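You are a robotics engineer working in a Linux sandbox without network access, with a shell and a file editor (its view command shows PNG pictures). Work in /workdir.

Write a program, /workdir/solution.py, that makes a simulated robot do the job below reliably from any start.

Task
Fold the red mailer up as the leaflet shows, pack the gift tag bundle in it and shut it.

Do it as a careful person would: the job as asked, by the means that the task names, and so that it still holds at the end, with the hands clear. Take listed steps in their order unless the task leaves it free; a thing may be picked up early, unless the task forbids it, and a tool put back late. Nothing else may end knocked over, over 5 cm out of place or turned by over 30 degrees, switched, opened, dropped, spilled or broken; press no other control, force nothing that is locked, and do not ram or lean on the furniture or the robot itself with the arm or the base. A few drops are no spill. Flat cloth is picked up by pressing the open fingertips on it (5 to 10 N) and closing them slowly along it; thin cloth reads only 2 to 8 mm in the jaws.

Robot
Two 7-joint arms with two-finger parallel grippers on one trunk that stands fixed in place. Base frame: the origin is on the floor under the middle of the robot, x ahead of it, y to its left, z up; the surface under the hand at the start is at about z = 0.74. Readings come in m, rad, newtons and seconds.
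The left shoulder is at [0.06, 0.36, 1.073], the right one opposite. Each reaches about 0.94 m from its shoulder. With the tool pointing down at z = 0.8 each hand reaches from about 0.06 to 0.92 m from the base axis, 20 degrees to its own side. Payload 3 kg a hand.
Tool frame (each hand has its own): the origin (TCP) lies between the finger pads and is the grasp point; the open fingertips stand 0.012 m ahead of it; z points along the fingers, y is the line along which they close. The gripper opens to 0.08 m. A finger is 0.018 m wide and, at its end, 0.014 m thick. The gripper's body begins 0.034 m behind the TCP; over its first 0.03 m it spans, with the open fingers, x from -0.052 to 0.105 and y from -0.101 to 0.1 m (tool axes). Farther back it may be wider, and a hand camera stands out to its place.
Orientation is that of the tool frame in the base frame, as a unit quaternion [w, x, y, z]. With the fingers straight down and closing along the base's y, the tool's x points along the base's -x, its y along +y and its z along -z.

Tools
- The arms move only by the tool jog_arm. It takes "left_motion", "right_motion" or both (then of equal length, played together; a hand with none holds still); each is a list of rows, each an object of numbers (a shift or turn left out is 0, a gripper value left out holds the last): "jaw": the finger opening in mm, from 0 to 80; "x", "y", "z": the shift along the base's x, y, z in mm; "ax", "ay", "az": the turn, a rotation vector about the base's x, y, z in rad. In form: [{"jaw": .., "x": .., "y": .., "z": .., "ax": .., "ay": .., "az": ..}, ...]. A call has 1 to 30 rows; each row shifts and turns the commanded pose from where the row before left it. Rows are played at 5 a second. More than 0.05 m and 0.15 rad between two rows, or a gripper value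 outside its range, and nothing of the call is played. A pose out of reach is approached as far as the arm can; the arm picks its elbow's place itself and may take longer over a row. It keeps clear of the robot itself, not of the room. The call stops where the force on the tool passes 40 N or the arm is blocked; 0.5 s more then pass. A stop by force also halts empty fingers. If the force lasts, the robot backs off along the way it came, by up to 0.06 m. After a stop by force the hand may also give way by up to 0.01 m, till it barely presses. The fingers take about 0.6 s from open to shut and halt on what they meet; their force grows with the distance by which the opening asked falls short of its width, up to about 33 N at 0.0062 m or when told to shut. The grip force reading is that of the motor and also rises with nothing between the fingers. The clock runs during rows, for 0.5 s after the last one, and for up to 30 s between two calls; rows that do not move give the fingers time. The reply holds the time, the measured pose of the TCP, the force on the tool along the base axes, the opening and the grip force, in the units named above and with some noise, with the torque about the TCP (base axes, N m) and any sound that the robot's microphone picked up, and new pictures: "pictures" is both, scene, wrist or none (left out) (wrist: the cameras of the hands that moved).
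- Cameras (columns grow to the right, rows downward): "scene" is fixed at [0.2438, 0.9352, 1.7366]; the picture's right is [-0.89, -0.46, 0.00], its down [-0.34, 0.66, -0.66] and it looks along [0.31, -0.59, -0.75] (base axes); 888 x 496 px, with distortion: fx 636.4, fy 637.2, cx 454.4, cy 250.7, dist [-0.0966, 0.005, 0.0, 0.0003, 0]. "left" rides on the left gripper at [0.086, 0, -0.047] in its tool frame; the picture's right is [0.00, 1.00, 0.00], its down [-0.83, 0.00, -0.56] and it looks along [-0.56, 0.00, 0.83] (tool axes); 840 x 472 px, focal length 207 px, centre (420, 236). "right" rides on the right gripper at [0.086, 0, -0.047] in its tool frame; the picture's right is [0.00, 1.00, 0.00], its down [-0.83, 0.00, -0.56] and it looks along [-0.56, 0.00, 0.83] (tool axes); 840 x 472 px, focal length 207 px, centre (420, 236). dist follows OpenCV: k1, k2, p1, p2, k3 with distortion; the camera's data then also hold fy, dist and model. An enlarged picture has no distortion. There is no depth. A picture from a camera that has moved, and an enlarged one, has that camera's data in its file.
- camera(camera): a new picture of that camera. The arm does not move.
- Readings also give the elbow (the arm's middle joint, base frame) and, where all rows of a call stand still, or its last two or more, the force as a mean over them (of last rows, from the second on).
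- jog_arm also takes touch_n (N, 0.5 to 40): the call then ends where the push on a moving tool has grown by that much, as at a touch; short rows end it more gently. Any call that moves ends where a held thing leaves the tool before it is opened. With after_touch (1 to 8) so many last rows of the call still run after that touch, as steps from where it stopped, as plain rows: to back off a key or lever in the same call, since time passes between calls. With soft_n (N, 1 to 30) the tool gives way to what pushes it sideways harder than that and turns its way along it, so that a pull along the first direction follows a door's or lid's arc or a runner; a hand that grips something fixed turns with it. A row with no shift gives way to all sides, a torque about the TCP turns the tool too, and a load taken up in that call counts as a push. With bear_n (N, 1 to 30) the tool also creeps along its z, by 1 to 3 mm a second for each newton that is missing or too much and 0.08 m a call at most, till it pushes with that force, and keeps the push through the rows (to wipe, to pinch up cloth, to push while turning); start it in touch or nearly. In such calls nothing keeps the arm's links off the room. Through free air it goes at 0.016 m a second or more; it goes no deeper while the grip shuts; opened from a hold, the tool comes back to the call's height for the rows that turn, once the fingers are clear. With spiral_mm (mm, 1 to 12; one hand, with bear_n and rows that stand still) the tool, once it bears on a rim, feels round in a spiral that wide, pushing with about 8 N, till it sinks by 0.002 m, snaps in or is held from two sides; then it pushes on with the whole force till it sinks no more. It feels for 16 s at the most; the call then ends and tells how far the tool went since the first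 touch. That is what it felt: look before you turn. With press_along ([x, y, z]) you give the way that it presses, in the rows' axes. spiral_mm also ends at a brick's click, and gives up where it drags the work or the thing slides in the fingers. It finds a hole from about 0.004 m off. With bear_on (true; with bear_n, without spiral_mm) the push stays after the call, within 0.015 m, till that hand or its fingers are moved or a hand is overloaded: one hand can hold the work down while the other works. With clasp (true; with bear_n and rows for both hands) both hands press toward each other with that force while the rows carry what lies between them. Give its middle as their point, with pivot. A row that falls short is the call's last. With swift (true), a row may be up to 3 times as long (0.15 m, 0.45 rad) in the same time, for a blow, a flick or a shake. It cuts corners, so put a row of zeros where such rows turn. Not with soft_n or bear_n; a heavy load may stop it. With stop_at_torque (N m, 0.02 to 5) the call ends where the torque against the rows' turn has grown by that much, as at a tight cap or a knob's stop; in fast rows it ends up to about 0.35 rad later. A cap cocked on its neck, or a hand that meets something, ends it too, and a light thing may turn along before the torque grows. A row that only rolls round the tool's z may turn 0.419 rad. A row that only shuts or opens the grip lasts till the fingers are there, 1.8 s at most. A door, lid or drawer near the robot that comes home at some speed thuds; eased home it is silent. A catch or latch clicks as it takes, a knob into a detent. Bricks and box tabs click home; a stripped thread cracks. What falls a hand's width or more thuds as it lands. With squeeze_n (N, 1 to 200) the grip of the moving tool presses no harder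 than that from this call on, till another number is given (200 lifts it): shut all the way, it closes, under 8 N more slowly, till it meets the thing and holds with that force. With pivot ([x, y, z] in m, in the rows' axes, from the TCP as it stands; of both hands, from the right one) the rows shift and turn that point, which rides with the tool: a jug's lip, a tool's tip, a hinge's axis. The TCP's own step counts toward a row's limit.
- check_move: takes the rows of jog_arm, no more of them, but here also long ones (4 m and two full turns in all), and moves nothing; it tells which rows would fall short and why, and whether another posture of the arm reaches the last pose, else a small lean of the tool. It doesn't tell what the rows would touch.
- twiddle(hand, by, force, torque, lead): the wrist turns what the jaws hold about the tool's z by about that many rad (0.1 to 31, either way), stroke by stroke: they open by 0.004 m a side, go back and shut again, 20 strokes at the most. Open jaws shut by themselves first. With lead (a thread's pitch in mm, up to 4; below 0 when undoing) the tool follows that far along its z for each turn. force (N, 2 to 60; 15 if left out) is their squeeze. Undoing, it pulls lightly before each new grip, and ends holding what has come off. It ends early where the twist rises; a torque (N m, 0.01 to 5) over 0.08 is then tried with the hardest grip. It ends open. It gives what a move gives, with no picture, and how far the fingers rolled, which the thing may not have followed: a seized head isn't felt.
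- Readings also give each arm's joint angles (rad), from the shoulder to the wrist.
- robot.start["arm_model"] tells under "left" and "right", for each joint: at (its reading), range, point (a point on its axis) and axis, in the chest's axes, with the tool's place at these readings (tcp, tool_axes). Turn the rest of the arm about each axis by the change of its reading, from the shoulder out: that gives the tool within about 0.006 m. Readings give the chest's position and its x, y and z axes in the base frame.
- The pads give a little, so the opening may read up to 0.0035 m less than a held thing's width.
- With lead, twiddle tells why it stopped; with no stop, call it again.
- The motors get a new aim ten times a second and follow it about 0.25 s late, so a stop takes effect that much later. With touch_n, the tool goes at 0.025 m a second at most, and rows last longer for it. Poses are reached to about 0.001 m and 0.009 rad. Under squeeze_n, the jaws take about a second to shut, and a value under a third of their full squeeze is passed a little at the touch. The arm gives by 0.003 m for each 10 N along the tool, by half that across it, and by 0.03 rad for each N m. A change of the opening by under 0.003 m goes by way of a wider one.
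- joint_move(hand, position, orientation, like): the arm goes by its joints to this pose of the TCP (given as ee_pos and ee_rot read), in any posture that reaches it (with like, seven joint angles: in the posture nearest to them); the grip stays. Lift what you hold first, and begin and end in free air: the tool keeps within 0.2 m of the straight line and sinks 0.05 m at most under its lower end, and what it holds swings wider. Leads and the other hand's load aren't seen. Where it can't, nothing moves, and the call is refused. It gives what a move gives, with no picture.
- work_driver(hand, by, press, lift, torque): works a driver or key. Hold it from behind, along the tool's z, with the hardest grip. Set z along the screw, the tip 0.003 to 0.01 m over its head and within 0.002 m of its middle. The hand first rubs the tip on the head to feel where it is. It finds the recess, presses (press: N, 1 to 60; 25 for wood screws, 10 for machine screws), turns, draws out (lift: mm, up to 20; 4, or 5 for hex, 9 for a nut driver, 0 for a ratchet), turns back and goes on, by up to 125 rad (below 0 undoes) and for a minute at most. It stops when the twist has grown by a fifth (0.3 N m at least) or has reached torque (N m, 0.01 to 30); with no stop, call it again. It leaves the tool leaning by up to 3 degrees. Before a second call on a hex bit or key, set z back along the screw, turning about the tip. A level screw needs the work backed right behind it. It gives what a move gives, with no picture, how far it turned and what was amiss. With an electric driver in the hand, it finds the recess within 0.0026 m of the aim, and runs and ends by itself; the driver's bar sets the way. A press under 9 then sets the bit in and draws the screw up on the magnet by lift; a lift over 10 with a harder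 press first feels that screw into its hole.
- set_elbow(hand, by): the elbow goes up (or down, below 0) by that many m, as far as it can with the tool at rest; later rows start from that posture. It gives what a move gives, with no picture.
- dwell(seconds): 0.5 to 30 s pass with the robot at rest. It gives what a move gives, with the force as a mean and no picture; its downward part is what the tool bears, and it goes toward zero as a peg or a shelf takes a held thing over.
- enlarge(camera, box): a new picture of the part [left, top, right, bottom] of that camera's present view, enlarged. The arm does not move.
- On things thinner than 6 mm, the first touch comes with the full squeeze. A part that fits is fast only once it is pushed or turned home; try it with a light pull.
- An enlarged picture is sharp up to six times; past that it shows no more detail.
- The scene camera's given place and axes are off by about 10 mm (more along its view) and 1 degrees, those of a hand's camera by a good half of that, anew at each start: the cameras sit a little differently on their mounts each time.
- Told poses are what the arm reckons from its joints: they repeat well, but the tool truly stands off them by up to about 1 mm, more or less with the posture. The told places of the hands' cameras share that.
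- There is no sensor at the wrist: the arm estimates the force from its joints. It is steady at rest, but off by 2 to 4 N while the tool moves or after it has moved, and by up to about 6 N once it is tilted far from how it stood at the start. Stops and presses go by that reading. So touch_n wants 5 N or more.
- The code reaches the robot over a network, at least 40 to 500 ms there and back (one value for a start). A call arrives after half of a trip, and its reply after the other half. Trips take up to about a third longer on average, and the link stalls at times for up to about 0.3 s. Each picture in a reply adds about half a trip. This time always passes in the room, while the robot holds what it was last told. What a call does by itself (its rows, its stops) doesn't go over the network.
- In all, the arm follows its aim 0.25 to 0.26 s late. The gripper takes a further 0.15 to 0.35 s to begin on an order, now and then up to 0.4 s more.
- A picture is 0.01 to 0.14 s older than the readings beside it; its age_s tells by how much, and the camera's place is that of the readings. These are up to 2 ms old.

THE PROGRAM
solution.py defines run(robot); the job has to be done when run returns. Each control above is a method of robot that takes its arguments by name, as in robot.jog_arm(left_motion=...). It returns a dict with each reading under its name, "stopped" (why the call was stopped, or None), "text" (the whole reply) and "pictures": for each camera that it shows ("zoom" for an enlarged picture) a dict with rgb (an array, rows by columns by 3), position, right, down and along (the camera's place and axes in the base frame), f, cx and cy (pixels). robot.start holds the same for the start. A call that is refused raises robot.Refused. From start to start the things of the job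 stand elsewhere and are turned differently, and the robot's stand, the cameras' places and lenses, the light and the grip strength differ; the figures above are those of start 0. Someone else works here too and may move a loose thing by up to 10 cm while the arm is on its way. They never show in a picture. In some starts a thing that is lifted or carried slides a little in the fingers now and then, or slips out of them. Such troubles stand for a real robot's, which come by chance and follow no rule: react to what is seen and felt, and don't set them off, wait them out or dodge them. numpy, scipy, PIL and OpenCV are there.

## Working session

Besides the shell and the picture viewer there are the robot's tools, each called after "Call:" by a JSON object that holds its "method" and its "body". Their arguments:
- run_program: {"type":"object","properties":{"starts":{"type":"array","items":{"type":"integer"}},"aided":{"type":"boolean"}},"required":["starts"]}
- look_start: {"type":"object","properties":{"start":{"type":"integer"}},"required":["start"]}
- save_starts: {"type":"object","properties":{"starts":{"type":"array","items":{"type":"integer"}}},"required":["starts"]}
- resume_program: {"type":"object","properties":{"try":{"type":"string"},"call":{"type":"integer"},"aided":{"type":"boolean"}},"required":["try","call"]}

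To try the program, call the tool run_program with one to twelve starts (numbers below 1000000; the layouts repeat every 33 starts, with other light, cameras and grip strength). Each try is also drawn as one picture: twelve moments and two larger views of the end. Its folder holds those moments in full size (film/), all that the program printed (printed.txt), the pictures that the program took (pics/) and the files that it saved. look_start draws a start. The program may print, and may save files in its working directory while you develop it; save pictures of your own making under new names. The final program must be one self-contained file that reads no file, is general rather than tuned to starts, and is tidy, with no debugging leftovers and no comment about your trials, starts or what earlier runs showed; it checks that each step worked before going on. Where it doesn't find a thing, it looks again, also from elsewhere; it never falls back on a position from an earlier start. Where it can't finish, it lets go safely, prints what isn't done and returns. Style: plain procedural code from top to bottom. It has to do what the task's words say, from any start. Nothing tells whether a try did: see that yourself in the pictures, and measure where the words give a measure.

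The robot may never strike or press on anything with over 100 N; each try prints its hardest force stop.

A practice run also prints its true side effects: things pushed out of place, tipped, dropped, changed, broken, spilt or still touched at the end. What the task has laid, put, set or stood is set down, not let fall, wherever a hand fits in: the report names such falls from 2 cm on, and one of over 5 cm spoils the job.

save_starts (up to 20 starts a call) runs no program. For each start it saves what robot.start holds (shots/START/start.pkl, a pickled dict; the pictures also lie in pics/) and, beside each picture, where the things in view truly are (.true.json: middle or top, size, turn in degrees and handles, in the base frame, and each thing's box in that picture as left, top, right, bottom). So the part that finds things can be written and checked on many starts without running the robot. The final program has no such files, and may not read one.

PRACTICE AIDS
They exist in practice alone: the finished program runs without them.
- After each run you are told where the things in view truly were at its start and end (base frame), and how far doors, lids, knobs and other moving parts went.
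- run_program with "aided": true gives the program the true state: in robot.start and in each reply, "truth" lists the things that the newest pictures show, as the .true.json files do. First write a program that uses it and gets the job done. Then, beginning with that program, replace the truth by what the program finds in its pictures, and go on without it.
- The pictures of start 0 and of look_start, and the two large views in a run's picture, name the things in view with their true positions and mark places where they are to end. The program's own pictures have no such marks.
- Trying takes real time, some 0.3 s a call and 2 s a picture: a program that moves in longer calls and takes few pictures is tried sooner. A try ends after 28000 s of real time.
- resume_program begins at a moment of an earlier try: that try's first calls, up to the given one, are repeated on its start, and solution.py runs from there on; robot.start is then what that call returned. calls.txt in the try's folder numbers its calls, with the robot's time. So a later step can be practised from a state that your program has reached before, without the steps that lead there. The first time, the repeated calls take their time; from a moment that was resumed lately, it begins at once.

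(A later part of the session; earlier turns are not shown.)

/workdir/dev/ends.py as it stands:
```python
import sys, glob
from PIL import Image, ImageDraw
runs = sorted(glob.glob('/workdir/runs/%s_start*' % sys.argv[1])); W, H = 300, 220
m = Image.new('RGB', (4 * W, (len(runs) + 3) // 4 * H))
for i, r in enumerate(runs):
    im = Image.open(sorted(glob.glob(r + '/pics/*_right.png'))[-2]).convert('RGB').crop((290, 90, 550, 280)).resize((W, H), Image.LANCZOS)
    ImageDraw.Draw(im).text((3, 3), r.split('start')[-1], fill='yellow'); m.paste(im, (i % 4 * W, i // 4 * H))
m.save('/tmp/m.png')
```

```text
truly, parts that move: red mailer left front ear turns from 90 (shut) to 0 (open) degrees: -0 at the start, -71.7 to 159.3 on the way, 89.5 at the end; red mailer front wall turns from 90 (shut) to 0 (open) degrees: -0 at the start, -0 to 161.1 on the way, 89.4 at the end; red mailer left outer wall turns from 90 (shut) to 0 (open) degrees: -0 at the start, -0.1 to 90.5 on the way, 89.5 at the end; red mailer left wall top turns from 90 (shut) to 0 (open) degrees: 0 at the start, -0.1 to 102.5 on the way, 89 at the end; red mailer left inner wall turns from 90 (shut) to 0 (open) degrees: 0 at the start, 0 to 105.3 on the way, 90.2 at the end; red mailer right lid wing turns from 90 (shut) to 0 (open) degrees: -0 at the start, -1.5 to 172 on the way, 98.6 at the end; red mailer right front ear turns from 90 (shut) to 0 (open) degrees: -0 at the start, -68.9 to 162 on the way, 89.5 at the end; red mailer right inner wall turns from 90 (shut) to 0 (open) degrees: 0 at the start, 0 to 96.1 on the way, 91.1 at the end
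The mailer is folded, packed and shut.

start 170: the program ran to its end; ended at 787 s after 309 calls; force stops 0; side effects: none; picture: runs/093_start170/film.png
truly, at the start (base frame, m): red mailer middle [0.66, 0.12, 0.741], turned -70.0 degrees; gift tag bundle middle [0.729, -0.083, 0.752], turned 65.0 degrees; red mailer inside top [0.664, 0.122, 0.742], turned -70.0 degrees; red mailer left front ear middle [0.551, 0.194, 0.741], turned to 0.0 degrees (shut 90.0, open 0.0); red mailer right inner wall middle [0.716, -0.035, 0.741], turned to -0.0 degrees (shut 90.0, open 0.0); red mailer right front ear middle [0.624, -0.006, 0.741], turned to 0.0 degrees (shut 90.0, open 0.0); red mailer right wall top middle [0.707, -0.01, 0.741], turned to -0.0 degrees (shut 90.0, open 0.0); red mailer left wall top middle [0.613, 0.25, 0.741], turned to -0.0 degrees (shut 90.0, open 0.0); red mailer left inner wall middle [0.604, 0.276, 0.741], turned to -0.0 degrees (shut 90.0, open 0.0); red mailer left outer wall middle [0.622, 0.225, 0.741], turned to 0.0 degrees (shut 90.0, open 0.0); red mailer right outer wall middle [0.698, 0.016, 0.741], turned to 0.0 degrees (shut 90.0, open 0.0); red mailer front wall middle [0.587, 0.094, 0.741], turned to 0.0 degrees (shut 90.0, open 0.0); red mailer left back ear middle [0.696, 0.247, 0.741], turned to 0.0 degrees (shut 90.0, open 0.0); red mailer right back ear middle [0.769, 0.046, 0.741], turned to 0.0 degrees (shut 90.0, open 0.0); red mailer back wall middle [0.734, 0.147, 0.741], turned to -0.0 degrees (shut 90.0, open 0.0); reindeer hind leg middle [0.652, -0.44, 0.754], turned -90.0 degrees
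truly, at the end (base frame, m): red mailer middle [0.612, 0.017, 0.741], turned 0.0 degrees; gift tag bundle middle [0.613, 0.02, 0.753], turned 91.0 degrees; red mailer inside top [0.612, 0.021, 0.742], turned 0.0 degrees; reindeer hind leg middle [0.652, -0.44, 0.754], turned -90.0 degrees; reindeer foreleg middle [0.652, -0.497, 0.754], turned -90.0 degrees; ribbed rest middle [0.652, -0.525, 0.746], turned 0.0 degrees; reindeer hind leg middle [0.652, -0.554, 0.754], turned -90.0 degrees; red mailer front wall middle [0.613, -0.036, 0.766], turned to 89.4 degrees (shut 90.0, open 0.0); reindeer foreleg middle [0.652, -0.611, 0.754], turned -90.0 degrees; red mailer tuck flap middle [0.613, -0.034, 0.765], turned to 88.2 degrees (shut 90.0, open 0.0); red mailer right front ear middle [0.696, -0.013, 0.765], turned to 89.5 degrees (shut 90.0, open 0.0); red mailer left front ear middle [0.529, -0.013, 0.765], turned to 89.5 degrees (shut 90.0, open 0.0); red mailer lid middle [0.612, 0.018, 0.789], turned to 91.3 degrees (shut 90.0, open 0.0); red mailer right wall top middle [0.696, 0.018, 0.791], turned to 88.5 degrees (shut 90.0, open 0.0); red mailer right lid wing middle [0.686, 0.016, 0.771], turned to 100.8 degrees (shut 90.0, open 0.0); red mailer left wall top middle [0.529, 0.017, 0.791], turned to 89.2 degrees (shut 90.0, open 0.0)
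truly, parts that move: red mailer left front ear turns from 90 (shut) to 0 (open) degrees: 0 at the start, -65.9 to 162.4 on the way, 89.5 at the end; red mailer right inner wall turns from 90 (shut) to 0 (open) degrees: -0 at the start, -0 to 106.8 on the way, 90.7 at the end; red mailer right front ear turns from 90 (shut) to 0 (open) degrees: 0 at the start, -65.9 to 158.7 on the way, 89.5 at the end; red mailer right wall top turns from 90 (shut) to 0 (open) degrees: -0 at the start, -0 to 102.6 on the way, 88.5 at the end; red mailer left wall top turns from 90 (shut) to 0 (open) degrees: -0 at the start, -0.1 to 102.5 on the way, 89.2 at the end; red mailer left inner wall turns from 90 (shut) to 0 (open) degrees: -0 at the start, -0.1 to 110.5 on the way, 90 at the end; red mailer left outer wall turns from 90 (shut) to 0 (open) degrees: 0 at the start, 0 to 90.5 on the way, 89.5 at the end; red mailer right outer wall turns from 90 (shut) to 0 (open) degrees: 0 at the start, 0 to 90.5 on the way, 89.5 at the end
The mailer is folded, packed and shut.

start 171: the program ran to its end; ended at 745 s after 344 calls; force stops 0; side effects: none; picture: runs/093_start171/film.png
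truly, at the start (base frame, m): red mailer middle [0.65, 0.033, 0.741], turned -12.0 degrees; gift tag bundle middle [0.719, -0.18, 0.751], turned 89.0 degrees; red mailer inside top [0.651, 0.037, 0.742], turned -12.0 degrees; red mailer left back ear middle [0.561, 0.13, 0.741], turned to 0.0 degrees (shut 90.0, open 0.0); red mailer left lid wing middle [0.588, 0.208, 0.741], turned to 0.0 degrees (shut 90.0, open 0.0); red mailer left inner wall middle [0.488, 0.067, 0.741], turned to 0.0 degrees (shut 90.0, open 0.0); red mailer left wall top middle [0.514, 0.061, 0.741], turned to 0.0 degrees (shut 90.0, open 0.0); red mailer left outer wall middle [0.541, 0.056, 0.741], turned to -0.0 degrees (shut 90.0, open 0.0); red mailer lid middle [0.681, 0.186, 0.741], turned to -0.0 degrees (shut 90.0, open 0.0); red mailer back wall middle [0.666, 0.11, 0.741], turned to -0.0 degrees (shut 90.0, open 0.0); red mailer tuck flap middle [0.697, 0.259, 0.741], turned to -0.0 degrees (shut 90.0, open 0.0); red mailer left front ear middle [0.53, -0.02, 0.741], turned to -0.0 degrees (shut 90.0, open 0.0); red mailer front wall middle [0.634, -0.043, 0.741], turned to 0.0 degrees (shut 90.0, open 0.0); red mailer right front ear middle [0.739, -0.063, 0.741], turned to -0.0 degrees (shut 90.0, open 0.0); red mailer right lid wing middle [0.776, 0.169, 0.741], turned to 0.0 degrees (shut 90.0, open 0.0); red mailer right back ear middle [0.77, 0.087, 0.741], turned to 0.0 degrees (shut 90.0, open 0.0)
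truly, at the end (base frame, m): red mailer middle [0.612, 0.016, 0.741], turned -2.0 degrees; gift tag bundle middle [0.612, 0.023, 0.753], turned 87.0 degrees; red mailer inside top [0.612, 0.02, 0.742], turned -2.0 degrees; brush tree middle [0.662, 0.735, 0.78], turned -90.0 degrees; lamp post middle [0.567, 0.755, 0.778], turned -90.0 degrees; brush tree middle [0.747, 0.725, 0.78], turned -90.0 degrees; reindeer hind leg middle [0.652, -0.59, 0.754], turned -90.0 degrees; red mailer front wall middle [0.61, -0.038, 0.766], turned to 89.2 degrees (shut 90.0, open 0.0); red mailer tuck flap middle [0.61, -0.036, 0.765], turned to 88.4 degrees (shut 90.0, open 0.0); red mailer right front ear middle [0.694, -0.017, 0.765], turned to 89.5 degrees (shut 90.0, open 0.0); reindeer foreleg middle [0.652, -0.647, 0.754], turned -90.0 degrees; little snowman middle [0.547, 0.845, 0.77], turned -90.0 degrees; red mailer lid middle [0.612, 0.016, 0.789], turned to 91.0 degrees (shut 90.0, open 0.0); red mailer right wall top middle [0.696, 0.013, 0.791], turned to 87.4 degrees (shut 90.0, open 0.0); red mailer left front ear middle [0.527, -0.012, 0.765], turned to 89.5 degrees (shut 90.0, open 0.0); red mailer right lid wing middle [0.686, 0.012, 0.771], turned to 99.5 degrees (shut 90.0, open 0.0)
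truly, parts that move: red mailer left back ear turns from 90 (shut) to 0 (open) degrees: 0 at the start, -25.6 to 148.4 on the way, 89.5 at the end; red mailer left lid wing turns from 90 (shut) to 0 (open) degrees: 0 at the start, 0 to 172 on the way, 102.3 at the end; red mailer left inner wall turns from 90 (shut) to 0 (open) degrees: 0 at the start, 0 to 112.3 on the way, 90.5 at the end; red mailer left wall top turns from 90 (shut) to 0 (open) degrees: 0 at the start, 0 to 89.7 on the way, 88.7 at the end; red mailer left outer wall turns from 90 (shut) to 0 (open) degrees: -0 at the start, -0 to 90.4 on the way, 89.5 at the end; red mailer lid turns from 90 (shut) to 0 (open) degrees: -0 at the start, -38.5 to 91 on the way, 91 at the end; red mailer back wall turns from 90 (shut) to 0 (open) degrees: -0 at the start, -0.2 to 151.5 on the way, 91.2 at the end; red mailer tuck flap turns from 90 (shut) to 0 (open) degrees: -0 at the start, -0.1 to 106.9 on the way, 88.4 at the end
The mailer is folded, packed and shut.

start 172: the program ran to its end; ended at 801 s after 316 calls; force stops 0; side effects: none; picture: runs/093_start172/film.png
truly, at the start (base frame, m): red mailer middle [0.594, -0.028, 0.741], turned -93.0 degrees; gift tag bundle middle [0.753, -0.244, 0.751], turned 155.0 degrees; red mailer inside top [0.598, -0.028, 0.742], turned -93.0 degrees; red mailer right inner wall middle [0.586, -0.193, 0.741], turned to 0.0 degrees (shut 90.0, open 0.0); red mailer right wall top middle [0.588, -0.166, 0.741], turned to 0.0 degrees (shut 90.0, open 0.0); red mailer left inner wall middle [0.602, 0.137, 0.741], turned to 0.0 degrees (shut 90.0, open 0.0); red mailer left wall top middle [0.601, 0.111, 0.741], turned to 0.0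 degrees (shut 90.0, open 0.0); red mailer right outer wall middle [0.589, -0.138, 0.741], turned to -0.0 degrees (shut 90.0, open 0.0); red mailer left outer wall middle [0.599, 0.083, 0.741], turned to -0.0 degrees (shut 90.0, open 0.0); red mailer right front ear middle [0.512, -0.13, 0.741], turned to -0.0 degrees (shut 90.0, open 0.0); red mailer left front ear middle [0.522, 0.082, 0.741], turned to -0.0 degrees (shut 90.0, open 0.0); red mailer right back ear middle [0.666, -0.138, 0.741], turned to 0.0 degrees (shut 90.0, open 0.0); red mailer left back ear middle [0.676, 0.075, 0.741], turned to 0.0 degrees (shut 90.0, open 0.0); red mailer left lid wing middle [0.756, 0.061, 0.741], turned to 0.0 degrees (shut 90.0, open 0.0); red mailer right lid wing middle [0.747, -0.131, 0.741], turned to 0.0 degrees (shut 90.0, open 0.0); red mailer front wall middle [0.516, -0.024, 0.741], turned to -0.0 degrees (shut 90.0, open 0.0)
truly, at the end (base frame, m): red mailer middle [0.661, 0.016, 0.741], turned 1.0 degrees; gift tag bundle middle [0.663, 0.019, 0.753], turned -90.0 degrees; red mailer inside top [0.661, 0.02, 0.742], turned 1.0 degrees; lamp post middle [0.617, 0.705, 0.778], turned -90.0 degrees; brush tree middle [0.712, 0.685, 0.78], turned -90.0 degrees; brush tree middle [0.797, 0.675, 0.78], turned -90.0 degrees; little snowman middle [0.597, 0.795, 0.77], turned -90.0 degrees; red mailer front wall middle [0.662, -0.037, 0.766], turned to 89.3 degrees (shut 90.0, open 0.0); red mailer tuck flap middle [0.662, -0.035, 0.765], turned to 88.4 degrees (shut 90.0, open 0.0); red mailer left front ear middle [0.578, -0.015, 0.765], turned to 89.5 degrees (shut 90.0, open 0.0); reindeer hind leg middle [0.702, -0.64, 0.754], turned -90.0 degrees; red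 mailer lid middle [0.661, 0.016, 0.789], turned to 91.1 degrees (shut 90.0, open 0.0); red mailer left wall top middle [0.577, 0.015, 0.791], turned to 88.3 degrees (shut 90.0, open 0.0); red mailer right front ear middle [0.745, -0.013, 0.765], turned to 89.5 degrees (shut 90.0, open 0.0); red mailer left lid wing middle [0.588, 0.014, 0.771], turned to 102.8 degrees (shut 90.0, open 0.0); red mailer left inner wall middle [0.58, 0.015, 0.767], turned to 90.9 degrees (shut 90.0, open 0.0)
truly, parts that move: red mailer right inner wall turns from 90 (shut) to 0 (open) degrees: 0 at the start, 0 to 102.5 on the way, 91.3 at the end; red mailer right wall top turns from 90 (shut) to 0 (open) degrees: 0 at the start, 0 to 102.1 on the way, 87.9 at the end; red mailer left inner wall turns from 90 (shut) to 0 (open) degrees: 0 at the start, 0 to 105.1 on the way, 90.9 at the end; red mailer left wall top turns from 90 (shut) to 0 (open) degrees: 0 at the start, -0.2 to 102.9 on the way, 88.3 at the end; red mailer right outer wall turns from 90 (shut) to 0 (open) degrees: -0 at the start, -0 to 90.5 on the way, 89.5 at the end; red mailer left outer wall turns from 90 (shut) to 0 (open) degrees: -0 at the start, -0 to 90.5 on the way, 89.5 at the end; red mailer right front ear turns from 90 (shut) to 0 (open) degrees: -0 at the start, -70.6 to 164.2 on the way, 89.5 at the end; red mailer left front ear turns from 90 (shut) to 0 (open) degrees: -0 at the start, -71.2 to 159.2 on the way, 89.5 at the end
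The mailer is folded, packed and shut.

start 173: the program ran to its end; ended at 684 s after 309 calls; force stops 5, the hardest at 40 N; side effects: none; picture: runs/093_start173/film.png
truly, at the start (base frame, m): red mailer middle [0.62, -0.023, 0.741], turned -125.0 degrees; gift tag bundle middle [0.721, -0.183, 0.753], turned 35.0 degrees; red mailer inside top [0.623, -0.025, 0.742], turned -125.0 degrees; red mailer left front ear middle [0.617, 0.109, 0.741], turned to -0.0 degrees (shut 90.0, open 0.0); red mailer right inner wall middle [0.526, -0.159, 0.741], turned to -0.0 degrees (shut 90.0, open 0.0); red mailer right wall top middle [0.541, -0.136, 0.741], turned to -0.0 degrees (shut 90.0, open 0.0); red mailer front wall middle [0.555, 0.022, 0.741], turned to -0.0 degrees (shut 90.0, open 0.0); red mailer right back ear middle [0.622, -0.154, 0.741], turned to 0.0 degrees (shut 90.0, open 0.0); red mailer right outer wall middle [0.557, -0.114, 0.741], turned to 0.0 degrees (shut 90.0, open 0.0); red mailer left outer wall middle [0.683, 0.069, 0.741], turned to -0.0 degrees (shut 90.0, open 0.0); red mailer left wall top middle [0.698, 0.091, 0.741], turned to -0.0 degrees (shut 90.0, open 0.0); red mailer left inner wall middle [0.714, 0.113, 0.741], turned to -0.0 degrees (shut 90.0, open 0.0); red mailer right lid wing middle [0.695, -0.191, 0.741], turned to -0.0 degrees (shut 90.0, open 0.0); red mailer right front ear middle [0.496, -0.067, 0.741], turned to -0.0 degrees (shut 90.0, open 0.0); red mailer left back ear middle [0.744, 0.021, 0.741], turned to 0.0 degrees (shut 90.0, open 0.0); red mailer back wall middle [0.684, -0.067, 0.741], turned to -0.0 degrees (shut 90.0, open 0.0)
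truly, at the end (base frame, m): red mailer middle [0.66, 0.016, 0.741], turned 1.0 degrees; gift tag bundle middle [0.662, 0.014, 0.753], turned 87.0 degrees; red mailer inside top [0.66, 0.02, 0.742], turned 1.0 degrees; reindeer hind leg middle [0.702, -0.54, 0.754], turned -90.0 degrees; lamp post middle [0.617, 0.805, 0.778], turned -90.0 degrees; brush tree middle [0.712, 0.785, 0.78], turned -90.0 degrees; reindeer foreleg middle [0.702, -0.597, 0.754], turned -90.0 degrees; red mailer front wall middle [0.66, -0.038, 0.766], turned to 89.5 degrees (shut 90.0, open 0.0); red mailer tuck flap middle [0.66, -0.036, 0.765], turned to 88.2 degrees (shut 90.0, open 0.0); red mailer left front ear middle [0.576, -0.016, 0.765], turned to 89.5 degrees (shut 90.0, open 0.0); brush tree middle [0.797, 0.775, 0.78], turned -90.0 degrees; ribbed rest middle [0.702, -0.625, 0.746], turned 0.0 degrees; red mailer lid middle [0.66, 0.016, 0.789], turned to 91.3 degrees (shut 90.0, open 0.0); red mailer left wall top middle [0.576, 0.015, 0.791], turned to 87.7 degrees (shut 90.0, open 0.0); red mailer right front ear middle [0.744, -0.014, 0.765], turned to 89.5 degrees (shut 90.0, open 0.0); reindeer hind leg middle [0.702, -0.654, 0.754], turned -90.0 degrees
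truly, parts that move: red mailer left front ear turns from 90 (shut) to 0 (open) degrees: -0 at the start, -70.8 to 160.9 on the way, 89.5 at the end; red mailer right inner wall turns from 90 (shut) to 0 (open) degrees: -0 at the start, -0 to 108 on the way, 91.7 at the end; red mailer right wall top turns from 90 (shut) to 0 (open) degrees: -0 at the start, -0 to 96.3 on the way, 87.5 at the end; red mailer front wall turns from 90 (shut) to 0 (open) degrees: -0 at the start, -0 to 160.9 on the way, 89.5 at the end; red mailer right back ear turns from 90 (shut) to 0 (open) degrees: 0 at the start, -7.3 to 149.7 on the way, 89.5 at the end; red mailer right outer wall turns from 90 (shut) to 0 (open) degrees: 0 at the start, 0 to 90.1 on the way, 89.4 at the end; red mailer left outer wall turns from 90 (shut) to 0 (open) degrees: -0 at the start, -0 to 90.5 on the way, 89.5 at the end; red mailer left wall top turns from 90 (shut) to 0 (open) degrees: -0 at the start, -0.1 to 88.2 on the way, 87.7 at the end
The mailer is folded, packed and shut.

start 174: the program ran to its end; ended at 711 s after 310 calls; force stops 0; side effects: none; picture: runs/093_start174/film.png
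truly, at the start (base frame, m): red mailer middle [0.583, 0.178, 0.741], turned -28.0 degrees; gift tag bundle middle [0.609, -0.099, 0.751], turned -25.0 degrees; red mailer inside top [0.585, 0.182, 0.742], turned -28.0 degrees; red mailer left lid wing middle [0.571, 0.363, 0.741], turned to 0.0 degrees (shut 90.0, open 0.0); red mailer left back ear middle [0.524, 0.296, 0.741], turned to 0.0 degrees (shut 90.0, open 0.0); red mailer left inner wall middle [0.437, 0.255, 0.741], turned to 0.0 degrees (shut 90.0, open 0.0); red mailer left wall top middle [0.46, 0.242, 0.741], turned to 0.0 degrees (shut 90.0, open 0.0); red mailer left outer wall middle [0.485, 0.23, 0.741], turned to -0.0 degrees (shut 90.0, open 0.0); red mailer lid middle [0.655, 0.316, 0.741], turned to -0.0 degrees (shut 90.0, open 0.0); red mailer back wall middle [0.619, 0.248, 0.741], turned to -0.0 degrees (shut 90.0, open 0.0); red mailer tuck flap middle [0.69, 0.382, 0.741], turned to -0.0 degrees (shut 90.0, open 0.0); red mailer left front ear middle [0.453, 0.16, 0.741], turned to -0.0 degrees (shut 90.0, open 0.0); red mailer right front ear middle [0.642, 0.061, 0.741], turned to -0.0 degrees (shut 90.0, open 0.0); red mailer right inner wall middle [0.729, 0.101, 0.741], turned to 0.0 degrees (shut 90.0, open 0.0); red mailer front wall middle [0.547, 0.109, 0.741], turned to 0.0 degrees (shut 90.0, open 0.0); red mailer right lid wing middle [0.741, 0.274, 0.741], turned to 0.0 degrees (shut 90.0, open 0.0)
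truly, at the end (base frame, m): red mailer middle [0.562, 0.017, 0.741], turned 0.0 degrees; gift tag bundle middle [0.562, 0.019, 0.753], turned 90.0 degrees; red mailer inside top [0.562, 0.021, 0.742], turned 0.0 degrees; reindeer hind leg middle [0.602, -0.54, 0.754], turned -90.0 degrees; brush tree middle [0.612, 0.785, 0.78], turned -90.0 degrees; brush tree middle [0.697, 0.775, 0.78], turned -90.0 degrees; lamp post middle [0.517, 0.805, 0.778], turned -90.0 degrees; red mailer front wall middle [0.562, -0.037, 0.766], turned to 89.6 degrees (shut 90.0, open 0.0); red mailer tuck flap middle [0.562, -0.035, 0.765], turned to 88.1 degrees (shut 90.0, open 0.0); ribbed rest middle [0.602, -0.625, 0.746], turned 0.0 degrees; red mailer right front ear middle [0.645, -0.014, 0.765], turned to 89.5 degrees (shut 90.0, open 0.0); reindeer hind leg middle [0.602, -0.654, 0.754], turned -90.0 degrees; red mailer right wall top middle [0.646, 0.016, 0.791], turned to 89.3 degrees (shut 90.0, open 0.0); red mailer lid middle [0.562, 0.017, 0.789], turned to 91.4 degrees (shut 90.0, open 0.0); red mailer right lid wing middle [0.636, 0.015, 0.771], turned to 99.0 degrees (shut 90.0, open 0.0); red mailer right inner wall middle [0.643, 0.016, 0.767], turned to 89.9 degrees (shut 90.0, open 0.0)
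truly, parts that move: red mailer left lid wing turns from 90 (shut) to 0 (open) degrees: 0 at the start, 0 to 172 on the way, 99.9 at the end; red mailer left back ear turns from 90 (shut) to 0 (open) degrees: 0 at the start, -29.4 to 148.6 on the way, 89.5 at the end; red mailer left inner wall turns from 90 (shut) to 0 (open) degrees: 0 at the start, 0 to 109.4 on the way, 92.4 at the end; red mailer left wall top turns from 90 (shut) to 0 (open) degrees: 0 at the start, -0.1 to 88.2 on the way, 86.7 at the end; red mailer left outer wall turns from 90 (shut) to 0 (open) degrees: -0 at the start, -0 to 90.5 on the way, 89.5 at the end; red mailer lid turns from 90 (shut) to 0 (open) degrees: -0 at the start, -42 to 91.4 on the way, 91.4 at the end; red mailer back wall turns from 90 (shut) to 0 (open) degrees: -0 at the start, -0.1 to 153.4 on the way, 90.9 at the end; red mailer tuck flap turns from 90 (shut) to 0 (open) degrees: -0 at the start, -1 to 108.6 on the way, 88.1 at the end
The mailer is folded, packed and shut.

start 175: the program ran to its end; ended at 755 s after 334 calls; force stops 0; side effects: none; picture: runs/093_start175/film.png
truly, at the start (base frame, m): red mailer middle [0.667, -0.009, 0.741], turned 7.0 degrees; gift tag bundle middle [0.791, -0.174, 0.751], turned 18.0 degrees; red mailer inside top [0.666, -0.005, 0.742], turned 7.0 degrees; red mailer lid middle [0.646, 0.145, 0.741], turned to -0.0 degrees (shut 90.0, open 0.0); red mailer tuck flap middle [0.637, 0.219, 0.741], turned to -0.0 degrees (shut 90.0, open 0.0); red mailer left lid wing middle [0.551, 0.135, 0.741], turned to 0.0 degrees (shut 90.0, open 0.0); red mailer back wall middle [0.656, 0.069, 0.741], turned to -0.0 degrees (shut 90.0, open 0.0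); red mailer right lid wing middle [0.741, 0.16, 0.741], turned to 0.0 degrees (shut 90.0, open 0.0); red mailer left back ear middle [0.551, 0.053, 0.741], turned to 0.0 degrees (shut 90.0, open 0.0); red mailer right back ear middle [0.762, 0.081, 0.741], turned to 0.0 degrees (shut 90.0, open 0.0); red mailer left outer wall middle [0.557, -0.024, 0.741], turned to -0.0 degrees (shut 90.0, open 0.0); red mailer left wall top middle [0.529, -0.027, 0.741], turned to 0.0 degrees (shut 90.0, open 0.0); red mailer left front ear middle [0.571, -0.099, 0.741], turned to -0.0 degrees (shut 90.0, open 0.0); red mailer right outer wall middle [0.777, 0.005, 0.741], turned to -0.0 degrees (shut 90.0, open 0.0); red mailer left inner wall middle [0.503, -0.031, 0.741], turned to 0.0 degrees (shut 90.0, open 0.0); red mailer right wall top middle [0.804, 0.009, 0.741], turned to 0.0 degrees (shut 90.0, open 0.0)
truly, at the end (base frame, m): red mailer middle [0.612, 0.012, 0.741], turned -1.0 degrees; gift tag bundle middle [0.614, 0.014, 0.753], turned 90.0 degrees; red mailer inside top [0.612, 0.016, 0.742], turned -1.0 degrees; brush tree middle [0.662, 0.685, 0.78], turned -90.0 degrees; lamp post middle [0.567, 0.705, 0.778], turned -90.0 degrees; brush tree middle [0.747, 0.675, 0.78], turned -90.0 degrees; red mailer front wall middle [0.612, -0.042, 0.766], turned to 89.4 degrees (shut 90.0, open 0.0); little snowman middle [0.547, 0.795, 0.77], turned -90.0 degrees; red mailer tuck flap middle [0.612, -0.04, 0.765], turned to 88.2 degrees (shut 90.0, open 0.0); red mailer right front ear middle [0.696, -0.02, 0.765], turned to 89.5 degrees (shut 90.0, open 0.0); reindeer hind leg middle [0.652, -0.639, 0.754], turned -90.0 degrees; red mailer left front ear middle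 [0.528, -0.018, 0.765], turned to 89.5 degrees (shut 90.0, open 0.0); red mailer lid middle [0.612, 0.012, 0.789], turned to 91.2 degrees (shut 90.0, open 0.0); red mailer right wall top middle [0.696, 0.011, 0.791], turned to 87.8 degrees (shut 90.0, open 0.0); red mailer right lid wing middle [0.687, 0.01, 0.771], turned to 99.7 degrees (shut 90.0, open 0.0); red mailer left wall top middle [0.528, 0.013, 0.791], turned to 87.9 degrees (shut 90.0, open 0.0)
truly, parts that move: red mailer lid turns from 90 (shut) to 0 (open) degrees: -0 at the start, -44.4 to 91.2 on the way, 91.2 at the end; red mailer tuck flap turns from 90 (shut) to 0 (open) degrees: -0 at the start, -0 to 112.4 on the way, 88.2 at the end; red mailer left lid wing turns from 90 (shut) to 0 (open) degrees: 0 at the start, -0.1 to 172 on the way, 99.9 at the end; red mailer back wall turns from 90 (shut) to 0 (open) degrees: -0 at the start, -0.2 to 153.2 on the way, 91 at the end; red mailer right lid wing turns from 90 (shut) to 0 (open) degrees: 0 at the start, -1.3 to 172 on the way, 99.7 at the end; red mailer left back ear turns from 90 (shut) to 0 (open) degrees: 0 at the start, -28.5 to 151.7 on the way, 89.5 at the end; red mailer right back ear turns from 90 (shut) to 0 (open) degrees: 0 at the start, -11.3 to 150.8 on the way, 89.5 at the end; red mailer left outer wall turns from 90 (shut) to 0 (open) degrees: -0 at the start, -0 to 90.5 on the way, 89.5 at the end
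The mailer is folded, packed and shut.

start 176: the program ran to its end; ended at 781 s after 318 calls; force stops 2, the hardest at 40 N; side effects: none; picture: runs/093_start176/film.png
truly, at the start (base frame, m): red mailer middle [0.524, -0.088, 0.741], turned -20.0 degrees; gift tag bundle middle [0.628, -0.337, 0.751], turned -155.0 degrees; red mailer inside top [0.526, -0.084, 0.742], turned -20.0 degrees; red mailer tuck flap middle [0.605, 0.128, 0.741], turned to -0.0 degrees (shut 90.0, open 0.0); red mailer right lid wing middle [0.669, 0.027, 0.741], turned to 0.0 degrees (shut 90.0, open 0.0); red mailer lid middle [0.579, 0.058, 0.741], turned to -0.0 degrees (shut 90.0, open 0.0); red mailer front wall middle [0.497, -0.161, 0.741], turned to 0.0 degrees (shut 90.0, open 0.0); red mailer right back ear middle [0.651, -0.053, 0.741], turned to 0.0 degrees (shut 90.0, open 0.0); red mailer back wall middle [0.552, -0.014, 0.741], turned to -0.0 degrees (shut 90.0, open 0.0); red mailer left lid wing middle [0.489, 0.093, 0.741], turned to 0.0 degrees (shut 90.0, open 0.0); red mailer right front ear middle [0.598, -0.197, 0.741], turned to -0.0 degrees (shut 90.0, open 0.0); red mailer left front ear middle [0.398, -0.123, 0.741], turned to -0.0 degrees (shut 90.0, open 0.0); leaflet middle [0.934, -0.033, 0.871], turned -92.0 degrees; red mailer left back ear middle [0.451, 0.021, 0.741], turned to 0.0 degrees (shut 90.0, open 0.0); red mailer right outer wall middle [0.629, -0.127, 0.741], turned to -0.0 degrees (shut 90.0, open 0.0); red mailer right wall top middle [0.654, -0.136, 0.741], turned to 0.0 degrees (shut 90.0, open 0.0)
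truly, at the end (base frame, m): red mailer middle [0.565, 0.016, 0.741], turned -1.0 degrees; gift tag bundle middle [0.563, 0.018, 0.753], turned -89.0 degrees; red mailer inside top [0.565, 0.02, 0.742], turned -1.0 degrees; brush tree middle [0.612, 0.685, 0.78], turned -90.0 degrees; brush tree middle [0.697, 0.675, 0.78], turned -90.0 degrees; lamp post middle [0.517, 0.705, 0.778], turned -90.0 degrees; red mailer front wall middle [0.564, -0.037, 0.766], turned to 89.3 degrees (shut 90.0, open 0.0); little snowman middle [0.497, 0.795, 0.77], turned -90.0 degrees; red mailer tuck flap middle [0.564, -0.035, 0.765], turned to 88.4 degrees (shut 90.0, open 0.0); red mailer right front ear middle [0.648, -0.016, 0.765], turned to 89.5 degrees (shut 90.0, open 0.0); red mailer right wall top middle [0.648, 0.015, 0.791], turned to 87.4 degrees (shut 90.0, open 0.0); red mailer lid middle [0.565, 0.016, 0.789], turned to 91.1 degrees (shut 90.0, open 0.0); red mailer right lid wing middle [0.639, 0.014, 0.771], turned to 100.1 degrees (shut 90.0, open 0.0); red mailer right inner wall middle [0.645, 0.015, 0.767], turned to 91.7 degrees (shut 90.0, open 0.0); red mailer right outer wall middle [0.651, 0.015, 0.766], turned to 89.5 degrees (shut 90.0, open 0.0); red mailer left wall top middle [0.481, 0.018, 0.791], turned to 88.0 degrees (shut 90.0, open 0.0)
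truly, parts that move: red mailer tuck flap turns from 90 (shut) to 0 (open) degrees: -0 at the start, -0.5 to 106.4 on the way, 88.4 at the end; red mailer right lid wing turns from 90 (shut) to 0 (open) degrees: 0 at the start, -1.4 to 172 on the way, 100.1 at the end; red mailer lid turns from 90 (shut) to 0 (open) degrees: -0 at the start, -41.7 to 91.1 on the way, 91.1 at the end; red mailer front wall turns from 90 (shut) to 0 (open) degrees: 0 at the start, 0 to 156.9 on the way, 89.3 at the end; red mailer right back ear turns from 90 (shut) to 0 (open) degrees: 0 at the start, -12.6 to 151.1 on the way, 89.5 at the end; red mailer back wall turns from 90 (shut) to 0 (open) degrees: -0 at the start, -0.1 to 153.7 on the way, 91.2 at the end; red mailer left lid wing turns from 90 (shut) to 0 (open) degrees: 0 at the start, 0 to 172 on the way, 101 at the end; red mailer right front ear turns from 90 (shut) to 0 (open) degrees: -0 at the start, -57.3 to 160.9 on the way, 89.5 at the end
The mailer is folded, packed and shut.

start 177: the program ran to its end; ended at 729 s after 305 calls; force stops 0; side effects: none; picture: runs/093_start177/film.png
truly, at the start (base frame, m): red mailer middle [0.587, 0.108, 0.741], turned -43.0 degrees; gift tag bundle middle [0.634, -0.118, 0.751], turned 140.0 degrees; red mailer inside top [0.59, 0.111, 0.742], turned -43.0 degrees; red mailer right front ear middle [0.613, -0.02, 0.741], turned to -0.0 degrees (shut 90.0, open 0.0); red mailer right inner wall middle [0.709, -0.004, 0.741], turned to 0.0 degrees (shut 90.0, open 0.0); red mailer left inner wall middle [0.466, 0.22, 0.741], turned to 0.0 degrees (shut 90.0, open 0.0); red mailer right wall top middle [0.689, 0.015, 0.741], turned to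 0.0 degrees (shut 90.0, open 0.0); red mailer left wall top middle [0.486, 0.202, 0.741], turned to 0.0 degrees (shut 90.0, open 0.0); red mailer left back ear middle [0.561, 0.237, 0.741], turned to 0.0 degrees (shut 90.0, open 0.0); red mailer right outer wall middle [0.669, 0.033, 0.741], turned to -0.0 degrees (shut 90.0, open 0.0); red mailer left outer wall middle [0.506, 0.184, 0.741], turned to -0.0 degrees (shut 90.0, open 0.0); red mailer front wall middle [0.534, 0.051, 0.741], turned to 0.0 degrees (shut 90.0, open 0.0); red mailer left lid wing middle [0.624, 0.289, 0.741], turned to 0.0 degrees (shut 90.0, open 0.0); red mailer left front ear middle [0.457, 0.124, 0.741], turned to -0.0 degrees (shut 90.0, open 0.0); red mailer back wall middle [0.641, 0.166, 0.741], turned to -0.0 degrees (shut 90.0, open 0.0); red mailer right back ear middle [0.718, 0.093, 0.741], turned to 0.0 degrees (shut 90.0, open 0.0)
truly, at the end (base frame, m): red mailer middle [0.609, 0.015, 0.741], turned -1.0 degrees; gift tag bundle middle [0.61, 0.014, 0.753], turned -91.0 degrees; red mailer inside top [0.609, 0.019, 0.742], turned -1.0 degrees; reindeer hind leg middle [0.652, -0.49, 0.754], turned -90.0 degrees; reindeer foreleg middle [0.652, -0.547, 0.754], turned -90.0 degrees; ribbed rest middle [0.652, -0.575, 0.746], turned 0.0 degrees; reindeer hind leg middle [0.652, -0.604, 0.754], turned -90.0 degrees; red mailer front wall middle [0.608, -0.039, 0.766], turned to 89.6 degrees (shut 90.0, open 0.0); red mailer tuck flap middle [0.608, -0.037, 0.765], turned to 88.1 degrees (shut 90.0, open 0.0); red mailer right front ear middle [0.692, -0.017, 0.765], turned to 89.5 degrees (shut 90.0, open 0.0); brush tree middle [0.662, 0.835, 0.78], turned -90.0 degrees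; red mailer lid middle [0.609, 0.015, 0.789], turned to 91.4 degrees (shut 90.0, open 0.0); red mailer left front ear middle [0.525, -0.014, 0.765], turned to 89.5 degrees (shut 90.0, open 0.0); red mailer right wall top middle [0.693, 0.014, 0.791], turned to 87.9 degrees (shut 90.0, open 0.0); brush tree middle [0.747, 0.825, 0.78], turned -90.0 degrees; lamp post middle [0.567, 0.855, 0.778], turned -90.0 degrees
truly, parts that move: red mailer right front ear turns from 90 (shut) to 0 (open) degrees: -0 at the start, -58.9 to 162.6 on the way, 89.5 at the end; red mailer right inner wall turns from 90 (shut) to 0 (open) degrees: 0 at the start, 0 to 106.9 on the way, 91.3 at the end; red mailer left inner wall turns from 90 (shut) to 0 (open) degrees: 0 at the start, 0 to 107 on the way, 90.3 at the end; red mailer right wall top turns from 90 (shut) to 0 (open) degrees: 0 at the start, 0 to 101.6 on the way, 87.9 at the end; red mailer left wall top turns from 90 (shut) to 0 (open) degrees: 0 at the start, 0 to 102.4 on the way, 88.8 at the end; red mailer left back ear turns from 90 (shut) to 0 (open) degrees: 0 at the start, -33.4 to 152.4 on the way, 89.5 at the end; red mailer right outer wall turns from 90 (shut) to 0 (open) degrees: -0 at the start, -0 to 90.4 on the way, 89.5 at the end; red mailer left outer wall turns from 90 (shut) to 0 (open) degrees: -0 at the start, -0 to 90.5 on the way, 89.5 at the end
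The mailer is folded, packed and shut.

start 178: the program ran to its end; ended at 744 s after 310 calls; force stops 0; side effects: none; picture: runs/093_start178/film.png
truly, at the start (base frame, m): red mailer middle [0.554, 0.076, 0.741], turned -118.0 degrees; gift tag bundle middle [0.743, -0.147, 0.751], turned 67.0 degrees; red mailer inside top [0.557, 0.074, 0.742], turned -118.0 degrees; red mailer left inner wall middle [0.631, 0.222, 0.741], turned to 0.0 degrees (shut 90.0, open 0.0); red mailer left wall top middle [0.619, 0.198, 0.741], turned to 0.0 degrees (shut 90.0, open 0.0); red mailer right inner wall middle [0.476, -0.07, 0.741], turned to 0.0 degrees (shut 90.0, open 0.0); red mailer left outer wall middle [0.606, 0.174, 0.741], turned to -0.0 degrees (shut 90.0, open 0.0); red mailer left front ear middle [0.536, 0.206, 0.741], turned to -0.0 degrees (shut 90.0, open 0.0); red mailer right wall top middle [0.489, -0.046, 0.741], turned to 0.0 degrees (shut 90.0, open 0.0); red mailer right back ear middle [0.571, -0.054, 0.741], turned to 0.0 degrees (shut 90.0, open 0.0); red mailer right outer wall middle [0.501, -0.022, 0.741], turned to -0.0 degrees (shut 90.0, open 0.0); red mailer left back ear middle [0.672, 0.134, 0.741], turned to 0.0 degrees (shut 90.0, open 0.0); red mailer right lid wing middle [0.648, -0.083, 0.741], turned to 0.0 degrees (shut 90.0, open 0.0); red mailer right front ear middle [0.436, 0.018, 0.741], turned to -0.0 degrees (shut 90.0, open 0.0); red mailer front wall middle [0.485, 0.113, 0.741], turned to 0.0 degrees (shut 90.0, open 0.0); red mailer left lid wing middle [0.738, 0.086, 0.741], turned to 0.0 degrees (shut 90.0, open 0.0)
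truly, at the end (base frame, m): red mailer middle [0.514, 0.017, 0.741], turned 0.0 degrees; gift tag bundle middle [0.514, 0.023, 0.753], turned 90.0 degrees; red mailer inside top [0.514, 0.021, 0.742], turned 0.0 degrees; brush tree middle [0.647, 0.725, 0.78], turned -90.0 degrees; brush tree middle [0.562, 0.735, 0.78], turned -90.0 degrees; lamp post middle [0.467, 0.755, 0.778], turned -90.0 degrees; red mailer front wall middle [0.514, -0.036, 0.766], turned to 89.4 degrees (shut 90.0, open 0.0); red mailer tuck flap middle [0.514, -0.034, 0.765], turned to 88.3 degrees (shut 90.0, open 0.0); red mailer right front ear middle [0.598, -0.013, 0.765], turned to 89.5 degrees (shut 90.0, open 0.0); red mailer right wall top middle [0.598, 0.017, 0.791], turned to 87.4 degrees (shut 90.0, open 0.0); red mailer right lid wing middle [0.589, 0.016, 0.771], turned to 100.0 degrees (shut 90.0, open 0.0); red mailer right outer wall middle [0.6, 0.017, 0.766], turned to 89.5 degrees (shut 90.0, open 0.0); red mailer right inner wall middle [0.595, 0.017, 0.767], turned to 91.8 degrees (shut 90.0, open 0.0); red mailer lid middle [0.514, 0.018, 0.789], turned to 91.2 degrees (shut 90.0, open 0.0); little snowman middle [0.447, 0.845, 0.77], turned -90.0 degrees; ribbed rest middle [0.552, -0.675, 0.746], turned 0.0 degrees
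truly, parts that move: red mailer left inner wall turns from 90 (shut) to 0 (open) degrees: 0 at the start, 0 to 108.8 on the way, 90.9 at the end; red mailer left wall top turns from 90 (shut) to 0 (open) degrees: 0 at the start, 0 to 88.5 on the way, 88.2 at the end; red mailer right inner wall turns from 90 (shut) to 0 (open) degrees: 0 at the start, 0 to 109 on the way, 91.8 at the end; red mailer left outer wall turns from 90 (shut) to 0 (open) degrees: -0 at the start, -0 to 90.5 on the way, 89.5 at the end; red mailer left front ear turns from 90 (shut) to 0 (open) degrees: -0 at the start, -71.9 to 161.1 on the way, 89.5 at the end; red mailer right wall top turns from 90 (shut) to 0 (open) degrees: 0 at the start, 0 to 94.9 on the way, 87.4 at the end; red mailer right back ear turns from 90 (shut) to 0 (open) degrees: 0 at the start, -12.6 to 151.7 on the way, 89.5 at the end; red mailer right outer wall turns from 90 (shut) to 0 (open) degrees: -0 at the start, -0 to 90.5 on the way, 89.5 at the end
The mailer is folded, packed and shut.
```

```bash
cd /workdir && cmp solution.py dev/solution_092.py && echo same && python dev/ends.py 093 && ls
```

```text
same
dev
pics
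runs
shots
solution.py
src
start0
```

View /tmp/m.png

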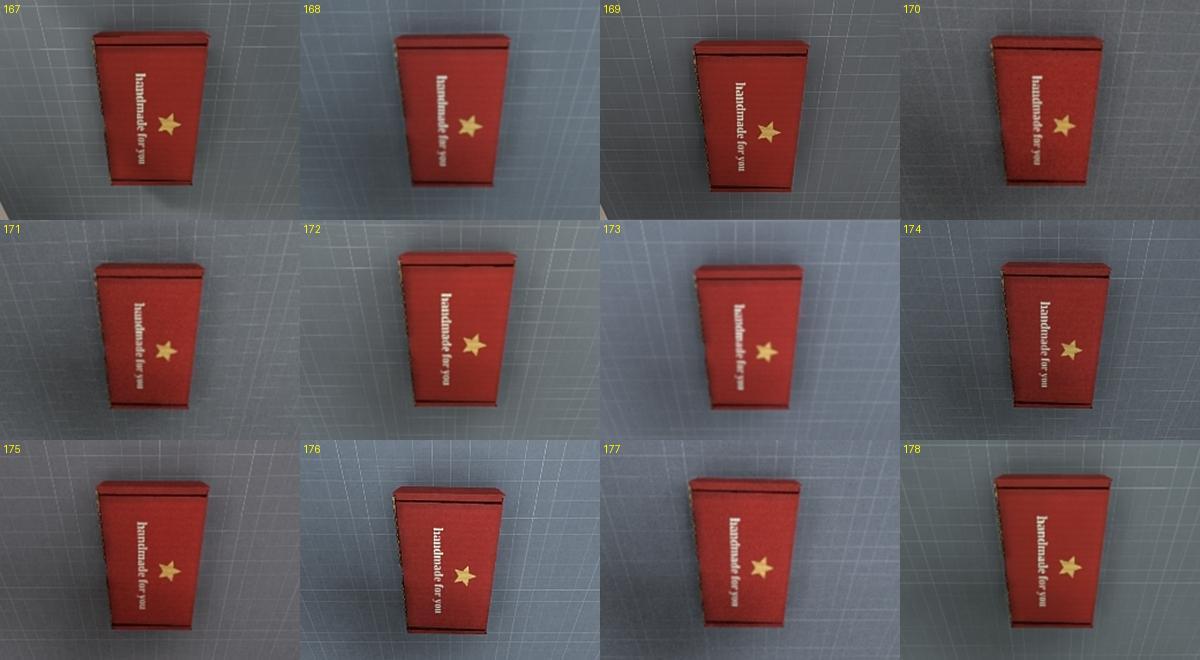

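```bash
cd /workdir && ls runs | tail -5; ls runs/093* | head -30; for d in runs/092*/* runs/093*/*; do [ -f $d/printed.txt ] && { echo "== $d: $(wc -l < $d/printed.txt) lines"; cat $d/printed.txt | head -8; }; done 2>/dev/null | head -120
```

```text
093_start174
093_start175
093_start176
093_start177
093_start178
runs/093_start167:
calls.txt
film
film.png
pics
printed.txt
solution.py

runs/093_start168:
calls.txt
film
film.png
pics
printed.txt
solution.py

runs/093_start169:
calls.txt
film
film.png
pics
printed.txt
solution.py

runs/093_start170:
calls.txt
film
film.png
pics
printed.txt
```

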